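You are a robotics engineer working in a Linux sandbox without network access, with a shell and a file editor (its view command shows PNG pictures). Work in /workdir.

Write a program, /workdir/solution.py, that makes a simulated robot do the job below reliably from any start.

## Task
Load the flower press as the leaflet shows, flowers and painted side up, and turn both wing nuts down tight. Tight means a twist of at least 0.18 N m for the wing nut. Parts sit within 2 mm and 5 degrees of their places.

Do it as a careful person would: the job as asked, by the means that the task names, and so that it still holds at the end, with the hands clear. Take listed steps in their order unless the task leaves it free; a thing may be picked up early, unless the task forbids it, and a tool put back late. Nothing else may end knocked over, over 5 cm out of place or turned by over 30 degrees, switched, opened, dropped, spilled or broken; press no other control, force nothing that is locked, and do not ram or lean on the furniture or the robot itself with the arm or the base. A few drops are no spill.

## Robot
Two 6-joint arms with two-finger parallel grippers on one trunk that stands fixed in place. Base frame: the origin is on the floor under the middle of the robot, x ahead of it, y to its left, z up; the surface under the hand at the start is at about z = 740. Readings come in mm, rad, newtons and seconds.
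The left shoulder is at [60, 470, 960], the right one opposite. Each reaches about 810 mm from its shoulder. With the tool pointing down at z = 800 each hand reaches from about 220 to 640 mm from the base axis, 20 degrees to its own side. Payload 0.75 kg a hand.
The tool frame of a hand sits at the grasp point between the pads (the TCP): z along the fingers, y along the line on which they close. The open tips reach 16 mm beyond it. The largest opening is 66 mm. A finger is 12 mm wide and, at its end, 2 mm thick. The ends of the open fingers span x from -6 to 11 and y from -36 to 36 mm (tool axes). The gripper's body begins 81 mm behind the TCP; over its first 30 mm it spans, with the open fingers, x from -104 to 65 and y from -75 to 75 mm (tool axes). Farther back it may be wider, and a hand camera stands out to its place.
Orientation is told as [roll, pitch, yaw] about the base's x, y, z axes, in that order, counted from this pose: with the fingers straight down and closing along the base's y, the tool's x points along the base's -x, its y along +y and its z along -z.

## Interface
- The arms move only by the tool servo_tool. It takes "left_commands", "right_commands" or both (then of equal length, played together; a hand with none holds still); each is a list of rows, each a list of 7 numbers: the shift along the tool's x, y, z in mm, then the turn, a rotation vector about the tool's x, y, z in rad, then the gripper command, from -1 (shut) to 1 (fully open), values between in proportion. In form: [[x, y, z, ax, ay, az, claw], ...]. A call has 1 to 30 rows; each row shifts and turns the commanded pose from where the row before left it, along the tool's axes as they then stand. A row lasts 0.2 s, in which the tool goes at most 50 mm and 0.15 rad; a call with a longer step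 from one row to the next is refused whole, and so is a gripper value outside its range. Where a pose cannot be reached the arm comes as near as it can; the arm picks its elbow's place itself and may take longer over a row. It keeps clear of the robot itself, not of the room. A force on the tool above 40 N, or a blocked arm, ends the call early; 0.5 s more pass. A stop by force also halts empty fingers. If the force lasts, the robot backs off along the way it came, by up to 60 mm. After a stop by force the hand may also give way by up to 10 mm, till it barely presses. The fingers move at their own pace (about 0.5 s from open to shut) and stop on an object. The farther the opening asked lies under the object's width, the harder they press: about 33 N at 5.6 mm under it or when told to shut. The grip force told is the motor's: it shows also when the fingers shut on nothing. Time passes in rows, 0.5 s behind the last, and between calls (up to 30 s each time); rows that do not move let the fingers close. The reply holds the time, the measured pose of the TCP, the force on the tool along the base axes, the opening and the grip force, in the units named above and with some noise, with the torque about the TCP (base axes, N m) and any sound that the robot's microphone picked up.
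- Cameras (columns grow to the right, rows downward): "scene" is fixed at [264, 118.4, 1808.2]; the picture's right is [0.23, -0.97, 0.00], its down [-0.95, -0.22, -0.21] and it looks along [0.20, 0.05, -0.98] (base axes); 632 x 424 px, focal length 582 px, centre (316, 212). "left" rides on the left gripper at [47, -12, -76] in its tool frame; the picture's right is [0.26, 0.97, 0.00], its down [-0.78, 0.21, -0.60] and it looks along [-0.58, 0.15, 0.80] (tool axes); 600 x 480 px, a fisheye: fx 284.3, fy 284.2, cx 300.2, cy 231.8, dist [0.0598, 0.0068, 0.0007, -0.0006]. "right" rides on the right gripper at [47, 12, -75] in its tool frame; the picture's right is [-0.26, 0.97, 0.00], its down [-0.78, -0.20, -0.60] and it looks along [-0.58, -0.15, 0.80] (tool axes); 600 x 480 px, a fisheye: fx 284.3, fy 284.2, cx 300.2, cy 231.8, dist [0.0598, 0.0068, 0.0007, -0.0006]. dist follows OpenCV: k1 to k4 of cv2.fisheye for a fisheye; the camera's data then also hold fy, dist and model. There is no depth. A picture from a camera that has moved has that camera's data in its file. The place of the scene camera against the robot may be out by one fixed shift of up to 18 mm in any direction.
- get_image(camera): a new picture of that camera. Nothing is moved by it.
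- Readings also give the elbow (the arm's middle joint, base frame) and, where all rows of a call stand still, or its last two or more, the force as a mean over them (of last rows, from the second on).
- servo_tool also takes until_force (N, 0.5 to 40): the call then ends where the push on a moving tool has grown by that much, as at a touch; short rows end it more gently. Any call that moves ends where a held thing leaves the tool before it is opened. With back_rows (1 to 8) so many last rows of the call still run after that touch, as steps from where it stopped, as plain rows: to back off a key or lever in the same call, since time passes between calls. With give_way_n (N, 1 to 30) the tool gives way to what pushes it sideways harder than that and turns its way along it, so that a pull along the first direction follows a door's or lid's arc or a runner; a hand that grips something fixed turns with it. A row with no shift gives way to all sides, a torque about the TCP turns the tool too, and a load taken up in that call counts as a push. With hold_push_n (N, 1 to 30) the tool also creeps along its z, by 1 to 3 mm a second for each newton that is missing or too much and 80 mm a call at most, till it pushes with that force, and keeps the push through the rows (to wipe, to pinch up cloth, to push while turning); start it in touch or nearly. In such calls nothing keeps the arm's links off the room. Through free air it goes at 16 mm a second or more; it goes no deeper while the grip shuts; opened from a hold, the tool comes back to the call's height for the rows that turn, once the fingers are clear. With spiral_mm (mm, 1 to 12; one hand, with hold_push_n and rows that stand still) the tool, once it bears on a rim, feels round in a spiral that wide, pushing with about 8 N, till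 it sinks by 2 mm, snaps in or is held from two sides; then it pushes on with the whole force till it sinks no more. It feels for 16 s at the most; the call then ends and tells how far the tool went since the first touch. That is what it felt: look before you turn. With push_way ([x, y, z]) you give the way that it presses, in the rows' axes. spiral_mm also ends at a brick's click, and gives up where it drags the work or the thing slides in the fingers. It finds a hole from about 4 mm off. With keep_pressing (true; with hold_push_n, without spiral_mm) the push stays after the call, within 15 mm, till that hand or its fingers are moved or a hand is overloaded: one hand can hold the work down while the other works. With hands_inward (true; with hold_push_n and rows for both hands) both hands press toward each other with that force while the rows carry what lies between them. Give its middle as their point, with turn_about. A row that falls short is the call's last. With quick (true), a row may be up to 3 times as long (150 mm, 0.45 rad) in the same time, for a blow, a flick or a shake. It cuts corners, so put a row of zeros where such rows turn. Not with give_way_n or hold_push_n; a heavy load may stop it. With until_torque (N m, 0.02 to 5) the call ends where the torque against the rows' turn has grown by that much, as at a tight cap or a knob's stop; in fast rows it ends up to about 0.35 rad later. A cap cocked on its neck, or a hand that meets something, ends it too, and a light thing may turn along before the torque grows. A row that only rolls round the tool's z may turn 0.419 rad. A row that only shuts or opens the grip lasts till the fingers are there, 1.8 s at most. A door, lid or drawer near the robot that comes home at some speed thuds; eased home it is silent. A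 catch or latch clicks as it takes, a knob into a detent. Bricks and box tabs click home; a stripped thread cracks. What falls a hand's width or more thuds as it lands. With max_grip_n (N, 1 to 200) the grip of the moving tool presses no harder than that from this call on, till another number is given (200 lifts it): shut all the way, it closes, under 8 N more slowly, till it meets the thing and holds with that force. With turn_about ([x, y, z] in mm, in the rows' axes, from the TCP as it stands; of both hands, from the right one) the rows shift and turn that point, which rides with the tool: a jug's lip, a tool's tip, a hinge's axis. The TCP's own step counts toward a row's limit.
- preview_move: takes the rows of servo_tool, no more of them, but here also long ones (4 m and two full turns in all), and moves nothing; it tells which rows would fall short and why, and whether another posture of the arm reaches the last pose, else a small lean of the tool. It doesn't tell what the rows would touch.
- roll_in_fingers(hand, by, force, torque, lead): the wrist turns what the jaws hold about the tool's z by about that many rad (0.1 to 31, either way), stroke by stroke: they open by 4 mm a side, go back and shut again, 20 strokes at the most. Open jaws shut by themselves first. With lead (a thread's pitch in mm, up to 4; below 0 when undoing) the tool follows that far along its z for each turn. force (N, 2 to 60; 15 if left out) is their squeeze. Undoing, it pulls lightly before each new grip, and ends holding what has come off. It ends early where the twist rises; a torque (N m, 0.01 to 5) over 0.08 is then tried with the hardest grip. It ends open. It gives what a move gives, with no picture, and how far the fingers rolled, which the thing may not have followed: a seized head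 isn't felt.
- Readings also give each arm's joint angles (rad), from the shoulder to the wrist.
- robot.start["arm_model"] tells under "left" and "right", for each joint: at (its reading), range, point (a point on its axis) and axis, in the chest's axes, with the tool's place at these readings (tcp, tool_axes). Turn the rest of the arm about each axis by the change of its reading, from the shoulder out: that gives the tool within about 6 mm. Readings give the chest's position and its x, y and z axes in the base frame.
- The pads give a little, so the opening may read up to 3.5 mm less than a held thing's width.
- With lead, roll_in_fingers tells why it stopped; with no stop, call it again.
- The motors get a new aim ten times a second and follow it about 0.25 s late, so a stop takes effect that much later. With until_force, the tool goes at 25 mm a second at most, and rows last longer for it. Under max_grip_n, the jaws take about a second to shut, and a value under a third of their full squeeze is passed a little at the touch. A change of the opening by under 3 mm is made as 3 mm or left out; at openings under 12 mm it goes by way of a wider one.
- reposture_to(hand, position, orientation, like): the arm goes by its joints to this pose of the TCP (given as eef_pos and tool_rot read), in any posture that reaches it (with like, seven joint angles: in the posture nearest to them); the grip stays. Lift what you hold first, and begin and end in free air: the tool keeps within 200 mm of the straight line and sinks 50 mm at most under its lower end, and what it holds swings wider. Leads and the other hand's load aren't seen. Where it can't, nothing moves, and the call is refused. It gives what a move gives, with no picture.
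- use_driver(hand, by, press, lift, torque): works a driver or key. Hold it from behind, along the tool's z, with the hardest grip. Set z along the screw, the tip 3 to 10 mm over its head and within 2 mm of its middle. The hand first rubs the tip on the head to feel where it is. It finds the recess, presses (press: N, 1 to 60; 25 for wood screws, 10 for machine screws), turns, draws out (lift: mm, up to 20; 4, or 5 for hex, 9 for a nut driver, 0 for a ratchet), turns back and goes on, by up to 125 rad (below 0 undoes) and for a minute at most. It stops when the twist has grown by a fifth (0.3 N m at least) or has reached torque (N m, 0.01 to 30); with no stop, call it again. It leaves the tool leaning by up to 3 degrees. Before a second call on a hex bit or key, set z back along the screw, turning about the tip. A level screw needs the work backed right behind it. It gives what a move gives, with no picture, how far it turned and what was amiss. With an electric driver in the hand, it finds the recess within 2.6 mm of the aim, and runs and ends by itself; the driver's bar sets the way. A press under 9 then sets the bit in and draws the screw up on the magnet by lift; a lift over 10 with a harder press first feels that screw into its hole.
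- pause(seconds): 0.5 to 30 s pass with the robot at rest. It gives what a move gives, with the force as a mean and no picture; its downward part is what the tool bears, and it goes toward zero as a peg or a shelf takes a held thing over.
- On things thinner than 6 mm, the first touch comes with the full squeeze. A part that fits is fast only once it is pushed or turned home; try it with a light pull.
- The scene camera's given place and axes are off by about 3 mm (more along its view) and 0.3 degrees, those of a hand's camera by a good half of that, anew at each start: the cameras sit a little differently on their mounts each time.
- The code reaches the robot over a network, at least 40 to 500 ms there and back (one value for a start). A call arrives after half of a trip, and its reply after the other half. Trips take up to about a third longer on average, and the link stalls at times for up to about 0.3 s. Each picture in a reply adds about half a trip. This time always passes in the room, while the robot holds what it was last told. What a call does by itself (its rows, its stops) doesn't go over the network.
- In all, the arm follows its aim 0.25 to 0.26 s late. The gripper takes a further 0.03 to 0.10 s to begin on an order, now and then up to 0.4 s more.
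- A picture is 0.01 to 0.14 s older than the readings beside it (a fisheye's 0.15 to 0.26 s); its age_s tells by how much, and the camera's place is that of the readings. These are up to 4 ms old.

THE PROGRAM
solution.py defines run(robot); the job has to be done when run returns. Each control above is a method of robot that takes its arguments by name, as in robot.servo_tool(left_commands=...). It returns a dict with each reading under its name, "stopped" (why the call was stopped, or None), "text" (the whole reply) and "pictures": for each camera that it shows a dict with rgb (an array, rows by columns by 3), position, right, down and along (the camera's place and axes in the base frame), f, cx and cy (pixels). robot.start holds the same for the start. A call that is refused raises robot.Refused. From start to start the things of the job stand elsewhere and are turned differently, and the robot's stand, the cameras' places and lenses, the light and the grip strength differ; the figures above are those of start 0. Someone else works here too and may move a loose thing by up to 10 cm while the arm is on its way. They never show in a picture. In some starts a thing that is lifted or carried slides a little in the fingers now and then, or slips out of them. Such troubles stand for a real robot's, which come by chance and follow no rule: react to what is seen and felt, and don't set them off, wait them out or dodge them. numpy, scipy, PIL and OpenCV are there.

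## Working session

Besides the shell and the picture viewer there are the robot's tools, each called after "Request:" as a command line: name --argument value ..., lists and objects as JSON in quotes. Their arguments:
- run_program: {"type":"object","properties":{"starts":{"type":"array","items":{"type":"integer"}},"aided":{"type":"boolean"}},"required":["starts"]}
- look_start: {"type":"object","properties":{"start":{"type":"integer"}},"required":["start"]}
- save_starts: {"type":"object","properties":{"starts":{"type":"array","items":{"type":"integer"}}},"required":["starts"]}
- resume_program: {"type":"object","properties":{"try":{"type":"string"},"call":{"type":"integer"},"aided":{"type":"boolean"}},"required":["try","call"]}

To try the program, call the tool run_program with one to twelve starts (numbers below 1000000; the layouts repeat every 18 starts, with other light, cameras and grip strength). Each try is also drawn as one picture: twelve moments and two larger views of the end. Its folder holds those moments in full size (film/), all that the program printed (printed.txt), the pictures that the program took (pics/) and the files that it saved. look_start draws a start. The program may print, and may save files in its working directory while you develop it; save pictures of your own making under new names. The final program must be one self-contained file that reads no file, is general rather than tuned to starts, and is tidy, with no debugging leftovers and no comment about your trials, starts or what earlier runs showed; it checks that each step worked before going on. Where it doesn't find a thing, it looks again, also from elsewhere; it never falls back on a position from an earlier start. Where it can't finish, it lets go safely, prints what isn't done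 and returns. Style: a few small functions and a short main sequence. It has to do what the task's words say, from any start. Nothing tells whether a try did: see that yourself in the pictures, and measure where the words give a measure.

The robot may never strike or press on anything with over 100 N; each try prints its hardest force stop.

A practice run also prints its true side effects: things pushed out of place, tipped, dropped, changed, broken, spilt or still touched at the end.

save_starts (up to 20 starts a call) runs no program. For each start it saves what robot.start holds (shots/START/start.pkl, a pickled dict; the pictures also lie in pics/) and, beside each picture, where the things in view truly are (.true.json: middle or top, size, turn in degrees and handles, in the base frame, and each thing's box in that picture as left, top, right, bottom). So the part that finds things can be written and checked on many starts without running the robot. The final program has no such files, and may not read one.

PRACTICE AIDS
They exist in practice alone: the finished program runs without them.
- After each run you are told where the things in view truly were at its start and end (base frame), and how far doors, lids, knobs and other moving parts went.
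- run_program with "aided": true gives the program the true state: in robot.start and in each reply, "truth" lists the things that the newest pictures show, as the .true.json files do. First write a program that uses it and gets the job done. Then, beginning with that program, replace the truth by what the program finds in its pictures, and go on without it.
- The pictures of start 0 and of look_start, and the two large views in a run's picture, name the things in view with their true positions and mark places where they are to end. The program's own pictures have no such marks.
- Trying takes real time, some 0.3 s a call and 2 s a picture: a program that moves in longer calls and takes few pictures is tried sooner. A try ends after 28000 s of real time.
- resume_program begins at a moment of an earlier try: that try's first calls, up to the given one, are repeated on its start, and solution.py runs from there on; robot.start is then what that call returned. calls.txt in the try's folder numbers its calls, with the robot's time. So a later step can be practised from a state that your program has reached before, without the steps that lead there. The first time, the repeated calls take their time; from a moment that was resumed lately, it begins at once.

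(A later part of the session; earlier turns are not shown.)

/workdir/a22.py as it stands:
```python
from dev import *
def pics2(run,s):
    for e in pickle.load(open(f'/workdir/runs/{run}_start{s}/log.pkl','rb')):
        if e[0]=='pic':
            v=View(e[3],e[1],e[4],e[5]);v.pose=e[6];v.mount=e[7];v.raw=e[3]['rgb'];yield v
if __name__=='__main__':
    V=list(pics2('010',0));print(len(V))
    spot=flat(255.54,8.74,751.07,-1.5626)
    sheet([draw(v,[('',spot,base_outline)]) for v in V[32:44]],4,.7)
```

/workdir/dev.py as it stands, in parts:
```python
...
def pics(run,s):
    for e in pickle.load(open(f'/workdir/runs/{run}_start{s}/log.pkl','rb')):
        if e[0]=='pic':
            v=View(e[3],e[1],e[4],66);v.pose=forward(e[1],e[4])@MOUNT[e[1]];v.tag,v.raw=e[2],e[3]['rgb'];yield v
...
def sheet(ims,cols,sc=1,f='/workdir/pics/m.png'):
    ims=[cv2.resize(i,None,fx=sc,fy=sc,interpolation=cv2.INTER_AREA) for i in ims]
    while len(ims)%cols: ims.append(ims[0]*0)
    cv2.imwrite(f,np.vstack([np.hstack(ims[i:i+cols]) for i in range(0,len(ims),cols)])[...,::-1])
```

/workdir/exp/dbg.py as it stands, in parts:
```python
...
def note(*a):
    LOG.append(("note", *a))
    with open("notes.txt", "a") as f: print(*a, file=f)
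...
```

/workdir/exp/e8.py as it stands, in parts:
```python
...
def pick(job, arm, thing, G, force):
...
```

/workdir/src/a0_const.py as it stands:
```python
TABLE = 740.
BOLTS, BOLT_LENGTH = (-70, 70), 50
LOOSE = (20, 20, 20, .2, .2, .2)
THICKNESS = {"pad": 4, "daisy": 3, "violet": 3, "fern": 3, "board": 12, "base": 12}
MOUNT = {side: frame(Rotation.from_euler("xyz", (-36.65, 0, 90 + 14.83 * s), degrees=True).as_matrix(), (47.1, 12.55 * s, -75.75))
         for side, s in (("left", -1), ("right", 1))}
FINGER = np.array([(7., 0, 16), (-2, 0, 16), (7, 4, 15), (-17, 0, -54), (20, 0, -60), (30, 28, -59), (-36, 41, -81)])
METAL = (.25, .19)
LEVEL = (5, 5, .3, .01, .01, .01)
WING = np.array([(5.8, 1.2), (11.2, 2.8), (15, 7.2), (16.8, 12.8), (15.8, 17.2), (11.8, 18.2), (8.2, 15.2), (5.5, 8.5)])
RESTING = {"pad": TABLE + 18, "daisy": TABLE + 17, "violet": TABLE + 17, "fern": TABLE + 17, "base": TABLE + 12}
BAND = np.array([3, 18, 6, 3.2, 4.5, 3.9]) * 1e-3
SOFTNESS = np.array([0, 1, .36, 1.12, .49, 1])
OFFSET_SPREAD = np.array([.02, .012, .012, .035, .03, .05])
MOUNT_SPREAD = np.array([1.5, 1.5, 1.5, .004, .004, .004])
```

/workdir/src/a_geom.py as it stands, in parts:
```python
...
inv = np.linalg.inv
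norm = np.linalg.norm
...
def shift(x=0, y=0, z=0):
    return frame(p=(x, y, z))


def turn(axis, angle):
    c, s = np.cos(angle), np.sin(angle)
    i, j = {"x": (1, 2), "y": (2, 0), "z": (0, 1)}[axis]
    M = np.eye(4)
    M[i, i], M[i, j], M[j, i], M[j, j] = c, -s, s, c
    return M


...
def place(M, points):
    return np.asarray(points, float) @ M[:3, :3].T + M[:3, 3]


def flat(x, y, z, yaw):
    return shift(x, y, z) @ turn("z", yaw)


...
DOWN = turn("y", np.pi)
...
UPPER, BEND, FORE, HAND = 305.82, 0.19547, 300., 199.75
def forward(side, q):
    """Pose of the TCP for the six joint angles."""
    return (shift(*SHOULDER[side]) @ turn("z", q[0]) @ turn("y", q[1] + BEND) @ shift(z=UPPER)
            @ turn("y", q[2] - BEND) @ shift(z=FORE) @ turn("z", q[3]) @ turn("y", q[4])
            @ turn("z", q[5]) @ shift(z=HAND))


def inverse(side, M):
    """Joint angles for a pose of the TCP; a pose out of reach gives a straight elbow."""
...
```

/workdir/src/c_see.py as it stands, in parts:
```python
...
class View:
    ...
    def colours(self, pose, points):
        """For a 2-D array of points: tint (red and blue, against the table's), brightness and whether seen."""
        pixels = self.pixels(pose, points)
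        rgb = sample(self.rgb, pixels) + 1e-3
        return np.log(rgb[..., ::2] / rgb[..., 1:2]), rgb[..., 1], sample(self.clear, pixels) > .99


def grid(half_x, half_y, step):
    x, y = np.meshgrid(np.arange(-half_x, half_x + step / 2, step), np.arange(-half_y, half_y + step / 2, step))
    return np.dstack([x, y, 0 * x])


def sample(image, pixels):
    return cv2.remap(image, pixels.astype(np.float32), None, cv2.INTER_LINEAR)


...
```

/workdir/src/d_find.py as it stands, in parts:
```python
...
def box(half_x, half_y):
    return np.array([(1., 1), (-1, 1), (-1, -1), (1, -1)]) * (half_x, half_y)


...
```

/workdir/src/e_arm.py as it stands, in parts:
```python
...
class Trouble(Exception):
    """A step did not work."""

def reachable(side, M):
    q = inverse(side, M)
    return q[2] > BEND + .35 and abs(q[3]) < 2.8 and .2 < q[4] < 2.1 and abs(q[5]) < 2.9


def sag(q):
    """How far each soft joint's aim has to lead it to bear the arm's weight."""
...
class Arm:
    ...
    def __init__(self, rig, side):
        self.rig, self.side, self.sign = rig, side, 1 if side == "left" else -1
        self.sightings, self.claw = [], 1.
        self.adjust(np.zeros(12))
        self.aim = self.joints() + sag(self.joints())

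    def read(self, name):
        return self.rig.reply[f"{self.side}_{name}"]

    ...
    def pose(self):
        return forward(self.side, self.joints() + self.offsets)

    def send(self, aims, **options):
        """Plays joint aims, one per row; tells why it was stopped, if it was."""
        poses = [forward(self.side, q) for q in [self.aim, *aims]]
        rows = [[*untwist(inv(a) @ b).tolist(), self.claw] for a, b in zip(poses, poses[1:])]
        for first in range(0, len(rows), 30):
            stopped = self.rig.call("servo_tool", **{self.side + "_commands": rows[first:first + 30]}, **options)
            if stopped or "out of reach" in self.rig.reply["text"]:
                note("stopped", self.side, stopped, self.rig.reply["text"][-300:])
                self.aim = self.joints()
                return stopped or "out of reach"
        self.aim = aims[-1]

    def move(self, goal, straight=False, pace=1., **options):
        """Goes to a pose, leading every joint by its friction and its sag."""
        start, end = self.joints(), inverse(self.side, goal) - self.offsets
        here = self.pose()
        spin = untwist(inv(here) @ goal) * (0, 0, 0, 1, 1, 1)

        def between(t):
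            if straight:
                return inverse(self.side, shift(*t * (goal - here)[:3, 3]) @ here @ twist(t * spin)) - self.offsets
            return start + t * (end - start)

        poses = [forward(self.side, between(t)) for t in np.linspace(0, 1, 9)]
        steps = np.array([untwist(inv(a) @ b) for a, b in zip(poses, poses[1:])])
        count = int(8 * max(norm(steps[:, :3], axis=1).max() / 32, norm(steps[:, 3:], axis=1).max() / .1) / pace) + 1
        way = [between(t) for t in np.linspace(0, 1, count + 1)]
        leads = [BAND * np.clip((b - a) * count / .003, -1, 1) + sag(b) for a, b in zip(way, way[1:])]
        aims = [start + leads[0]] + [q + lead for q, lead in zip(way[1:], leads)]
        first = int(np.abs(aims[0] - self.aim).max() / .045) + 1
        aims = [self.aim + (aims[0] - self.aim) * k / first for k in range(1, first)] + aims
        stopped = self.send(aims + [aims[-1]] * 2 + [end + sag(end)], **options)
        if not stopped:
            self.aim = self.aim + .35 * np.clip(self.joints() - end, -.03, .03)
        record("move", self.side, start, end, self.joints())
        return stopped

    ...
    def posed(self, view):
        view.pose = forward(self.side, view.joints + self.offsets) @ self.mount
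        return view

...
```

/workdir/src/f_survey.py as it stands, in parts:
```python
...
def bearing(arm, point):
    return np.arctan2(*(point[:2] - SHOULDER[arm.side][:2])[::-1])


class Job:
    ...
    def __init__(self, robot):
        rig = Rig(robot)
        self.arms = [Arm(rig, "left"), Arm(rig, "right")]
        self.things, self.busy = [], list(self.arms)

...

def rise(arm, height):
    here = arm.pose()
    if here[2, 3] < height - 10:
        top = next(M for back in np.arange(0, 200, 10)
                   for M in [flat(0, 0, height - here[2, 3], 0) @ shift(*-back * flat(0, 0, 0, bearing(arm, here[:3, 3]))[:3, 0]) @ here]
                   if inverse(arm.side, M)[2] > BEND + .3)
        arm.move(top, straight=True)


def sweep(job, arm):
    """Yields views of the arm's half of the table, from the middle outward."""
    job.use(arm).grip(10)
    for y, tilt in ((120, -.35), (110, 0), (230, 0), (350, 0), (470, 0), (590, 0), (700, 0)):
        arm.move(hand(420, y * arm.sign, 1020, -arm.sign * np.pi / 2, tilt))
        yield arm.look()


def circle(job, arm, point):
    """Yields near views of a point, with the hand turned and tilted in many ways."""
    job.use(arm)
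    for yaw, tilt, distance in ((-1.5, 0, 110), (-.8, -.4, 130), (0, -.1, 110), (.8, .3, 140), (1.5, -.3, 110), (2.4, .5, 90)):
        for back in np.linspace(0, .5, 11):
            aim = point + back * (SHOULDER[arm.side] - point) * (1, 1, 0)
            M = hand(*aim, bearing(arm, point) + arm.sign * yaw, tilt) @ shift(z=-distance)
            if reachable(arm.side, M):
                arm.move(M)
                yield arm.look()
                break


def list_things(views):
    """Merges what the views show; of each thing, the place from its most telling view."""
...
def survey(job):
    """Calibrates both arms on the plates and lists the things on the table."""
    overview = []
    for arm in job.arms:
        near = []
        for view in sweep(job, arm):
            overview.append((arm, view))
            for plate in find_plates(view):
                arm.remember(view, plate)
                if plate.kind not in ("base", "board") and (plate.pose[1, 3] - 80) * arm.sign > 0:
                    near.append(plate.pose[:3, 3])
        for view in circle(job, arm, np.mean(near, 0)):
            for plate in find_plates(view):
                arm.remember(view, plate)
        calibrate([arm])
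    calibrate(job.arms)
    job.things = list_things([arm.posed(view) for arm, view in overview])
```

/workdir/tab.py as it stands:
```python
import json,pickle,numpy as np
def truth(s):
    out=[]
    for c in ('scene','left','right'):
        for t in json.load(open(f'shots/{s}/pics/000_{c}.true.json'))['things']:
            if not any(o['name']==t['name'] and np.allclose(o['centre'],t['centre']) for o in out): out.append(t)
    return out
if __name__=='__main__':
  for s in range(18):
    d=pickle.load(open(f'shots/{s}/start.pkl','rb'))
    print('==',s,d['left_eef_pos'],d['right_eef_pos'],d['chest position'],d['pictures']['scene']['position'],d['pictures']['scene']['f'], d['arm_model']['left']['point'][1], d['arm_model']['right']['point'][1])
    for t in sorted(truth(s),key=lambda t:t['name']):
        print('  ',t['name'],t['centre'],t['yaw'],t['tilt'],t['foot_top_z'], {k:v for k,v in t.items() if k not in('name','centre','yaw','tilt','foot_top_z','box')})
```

View /workdir/pics/m.png

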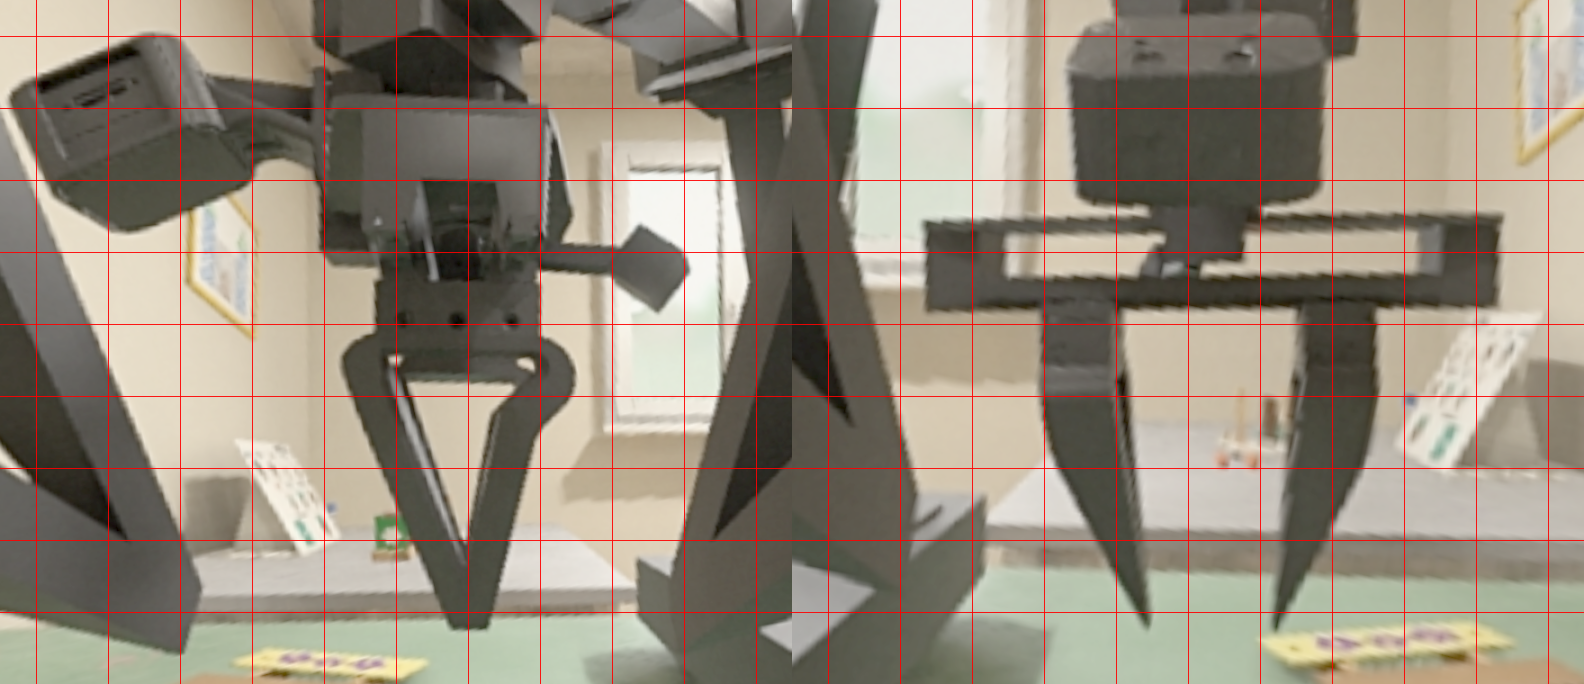

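```bash
cd /workdir
python - <<'E'
import re
p='/workdir/src/e_arm.py';s=open(p).read()
s=s.replace('''def reachable(side, M):
    q = inverse(side, M)
    return q[2] > BEND + .35 and abs(q[3]) < 2.8 and .2 < q[4] < 2.1 and abs(q[5]) < 2.9


''','')
s=s.replace('''        self.sightings, self.claw = [], 1.
''','''        self.sightings, self.claw, self.load, self.held = [], 1., None, None
''')
s=s.replace('''    def send(self, aims, **options):''','''    def reaches(self, pose, elbow=.33):
        """Whether a pose lies within the joints' ranges and clear of the robot's body."""
        q = inverse(self.side, pose) - self.offsets
        return (q[2] > BEND + elbow and abs(q[3]) < 2.8 and .2 < q[4] < 2.1 and abs(q[5]) < 2.9
                and place(forward(self.side, q), np.c_[box(45, 75), [-81] * 4])[:, 0].min() > TRUNK)

    def send(self, aims, **options):''')
s=s.replace('''note("stopped", self.side, stopped, self.rig.reply["text"][-300:])''','''note("stopped", self.side, stopped, [t for t in self.rig.reply["text"].split("\\n") if "out of reach" in t])''')
s=s.replace("def move(self, goal, straight=False, pace=1., **options):","def move(self, goal, straight=False, pace=1., touching=False, **options):")
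s=s.replace("        if not stopped:\n            self.aim = self.aim","        if not stopped and not touching:\n            self.aim = self.aim")
open(p,'w').write(s)
p='/workdir/src/f_survey.py';s=open(p).read()
s=s.replace("if reachable(arm.side, M):","if arm.reaches(M):")
a=s.index("def rise(");b=s.index("def sweep(")
s=s[:a]+'''def aloft(arm, pose, height=CLEAR):
    """A pose raised to a height, and drawn toward the shoulder as far as that takes."""
    inward = flat(0, 0, 0, bearing(arm, pose[:3, 3]))[:3, 0] * -1
    for back in range(0, 200, 5):
        raised = shift(*back * inward + (0, 0, max(height - pose[2, 3], 0))) @ pose
        if inverse(arm.side, raised)[2] - arm.offsets[2] > BEND + .25:
            break
    return raised


def rise(arm, height=CLEAR):
    if arm.pose()[2, 3] < height - 8:
        return arm.move(aloft(arm, arm.pose(), height), straight=True, pace=.6)


def travel(arm, goal, height=CLEAR):
    """Goes to a pose over the top of all that is on the table."""
    stopped = rise(arm, height) or arm.move(aloft(arm, goal, height))
    if stopped or goal[2, 3] < height and arm.move(goal, straight=True, pace=.6):
        raise Trouble("the arm was stopped on its way")


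'''+s[b:]
s=s.replace("self.things, self.busy = [], list(self.arms)","self.things, self.busy, self.table = [], list(self.arms), Table()\n        self.press, self.layers = None, []")
s=s.replace("    job.things = list_things([arm.posed(view) for arm, view in overview])","""    views = [arm.posed(view) for arm, view in overview]
    job.things, job.table = list_things(views), Table(views)""")
open(p,'w').write(s)
E
cat >> src/a0_const.py <<'E'
TRUNK, CLEAR, CELL = 163., 850., 2.5
PINCH = np.array([2.5, 0, 11])
LAYERS = ("pad", "daisy", "pad", "violet", "pad", "fern", "pad", "board")
FORCE = {"pad": 10, "daisy": 8, "violet": 8, "fern": 8, "board": 25, "base": 200, "washer": 15, "nut": 25}
E
cat > src/g_plan.py <<'E'


# ---------------------------------------------------------------- planning

class Table:
    """A map of where the table is bare."""

    def __init__(self, views=()):
        self.points = grid(400, 800, CELL) + (550, 0, TABLE)
        self.bare = np.zeros(self.points.shape[:2], bool)
        for view in views:
            self.learn(view)

    def learn(self, view):
        tint, _, seen = view.colours(np.eye(4), self.points)
        near = norm(self.points - view.pose[:3, 3], axis=2) < 2 * (view.pose[2, 3] - TABLE)
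        self.bare |= seen & near & (norm(tint, axis=2) < .17)

    def cells(self, points):
        return (points[..., :2] - self.points[0, 0, :2]) / CELL

    def heights(self, things, gone=()):
        """Height of the top of whatever stands on each cell."""
        heights = np.where(self.bare, TABLE, TABLE + 19).astype(np.float32)
        for thing in [*gone, *(thing for thing in things if thing not in gone)]:
            corners = place(thing.pose, BOUNDS[thing.kind])
            outline = cv2.convexHull(np.round(self.cells(corners)).astype(np.int32))
            cv2.fillConvexPoly(heights, outline, TABLE if thing in gone else corners[:, 2].max())
        return heights

    def under(self, heights, points):
        return sample(heights, self.cells(points)[None])[0]


def block(half_x, half_y, low, high):
    return np.array([(*corner, z) for corner in box(half_x, half_y) for z in (low, high)])


BOUNDS = {kind: block(87, 29, -thickness, 0) for kind, thickness in THICKNESS.items()}
BOUNDS.update(base=block(89, 31, -12, BOLT_LENGTH), washer=block(9, 9, -2, 0), nut=block(9, 19, -2, 19))
BODY = np.array([(x, y, z) for xs, half, z in (((-22, 0, 22), 78, -70), ((40, 58), 22, -68), ((66,), 22, -80), ((-104, -90, -75, -60), 35, -86))
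                 for x in xs for y in np.linspace(-half, half, half // 7 + 1)])


def fingers(opening):
    return np.array([(x, side * (opening / 2 + y), z) for z, (left, right), thick in
                     ((16, (-2.5, 7.5), 2), (8, (-5, 10), 5), (0, (-8, 12), 7), (-20, (-16, 16), 14), (-55, (-32, 32), 24))
                     for x in np.linspace(left, right, 3) for y in (0, thick) for side in (1, -1)])


class Grasp:
    """A way to hold a thing: the tool's pose in the thing's frame, the width held, and how little it is liked."""

    def __init__(self, point, width, cost, yaw=0, tilt=0, lean=0):
        yaw, tilt, lean = np.radians([yaw, tilt, lean])
        self.pose = flat(*point, yaw) @ DOWN @ turn("y", tilt) @ turn("x", lean) @ shift(*-PINCH)
        self.width, self.opening, self.cost = width, min(width + 12, 66), cost
        self.fingers = fingers(self.opening)


def grasps(thing):
    if thing.kind == "base":
        return [Grasp((bolt, 0, 32), 6, (tilt / 25) ** 2, yaw, -tilt)
                for bolt in BOLTS for yaw in range(0, 360, 15) for tilt in (0, 15, 30, 42, 52)]
    if thing.kind == "washer":
        return [Grasp((0, 0, 0), 18, (tilt / 15) ** 2 + abs(yaw) / 10, flip + yaw, -tilt)
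                for flip in (0, 180) for yaw in (0, 15, -15) for tilt in (0, 10, 20, 30)]
    if thing.kind == "nut":
        return [Grasp((0, 0, 12), 34, 0, flip, tilt) for flip in (0, 180) for tilt in range(-140, 141, 5)]
    z = -min(THICKNESS[thing.kind] / 2, 4)
    return [Grasp((-end * x, 0, z), 54, cost + (tilt / 15) ** 2 + abs(lean) / 2, 90 - 90 * end, -tilt, lean)
            for x, cost in ((28, 0), (14, .5), (60, 1)) for end in (1, -1) for tilt in (0, 10, 20, 28, 36, 44) for lean in (0, 8, -8)]


def strain(job, arm, pose, grasp, heights):
    """How awkward a pose of the hand is; infinite where it is out of reach or its body meets something."""
    body, tips = place(pose, BODY), place(pose, grasp.fingers)
    if not arm.reaches(pose) or np.any(body[:, 2] < job.table.under(heights, body) + 5):
        return np.inf
    q = inverse(arm.side, pose)
    return (.03 * np.maximum(job.table.under(heights, tips) - tips[:, 2], 0).sum() + max(abs(q[5]) - 2, 0) * 3
            + max(BEND + .8 - q[2], 0) * 2 + (1 - abs(pose[2, 2])))


def plan(job, things, goals, choices=grasps):
    """The best arm, thing, grasp and goal; goals gives pairs of a cost and a pose for a thing."""
    best, least = None, np.inf
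    for thing in things:
        heights, picks = job.table.heights(job.things, [thing]), []
        for grasp in choices(thing):
            lift = max(TABLE + 1.5 - place(thing.pose @ grasp.pose, grasp.fingers)[:, 2].min(), 0)
            grasp.pose = inv(thing.pose) @ shift(z=lift) @ thing.pose @ grasp.pose
            picks += [(grasp.cost + .2 * lift + strain(job, arm, thing.pose @ grasp.pose, grasp, heights), arm, grasp)
                      for arm in job.arms if lift < 6]
        heights = job.table.heights([other for other in job.things if other is not job.press], [thing])
        ends = sorted(goals(thing), key=lambda end: end[0])
        for cost, arm, grasp in sorted(picks, key=lambda pick: pick[0]):
            for extra, goal in ends:
                if cost + extra >= least - .05:
                    break
                total = cost + extra + strain(job, arm, goal @ grasp.pose, grasp, heights)
                if total < least:
                    best, least = (arm, thing, grasp, goal), total
    note("plan", best and (best[0].side, best[1].kind, best[1].pose[:3, 3].round(), best[2].cost, round(least, 1), best[3][:3, 3].round()))
    return best


def room(job, gone):
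    """A function that tells how far points of the table are from anything that stands on it."""
    bare = (job.table.heights(job.things, gone) <= TABLE) | (job.table.points[..., 0] < 260) & ~job.table.bare
    bare &= job.table.heights(job.things, gone) < TABLE + 19.5
    distance = cv2.distanceTransform(cv2.medianBlur(bare.astype(np.uint8), 3), cv2.DIST_L2, 5) * CELL
    return lambda points: job.table.under(distance, points)
E
python - <<'E'
import sys;sys.path.insert(0,'/workdir')
from dev import *
from a22 import pics2
exec(open('/workdir/src/g_plan.py').read())
ims=[]
for s in (0,3,5,9,13,15):
    V=[v for v in pics('009',s)]
    T=Table(V[:]);ims.append(cv2.cvtColor((T.bare.T[::-1,::-1]*255).astype(np.uint8),cv2.COLOR_GRAY2RGB))
    ims[-1][int((950-200)/2.5)]=(255,0,0);ims[-1][int((950-250)/2.5)]=(0,0,255)
sheet(ims,2)
E
```

```text
(no output)
```

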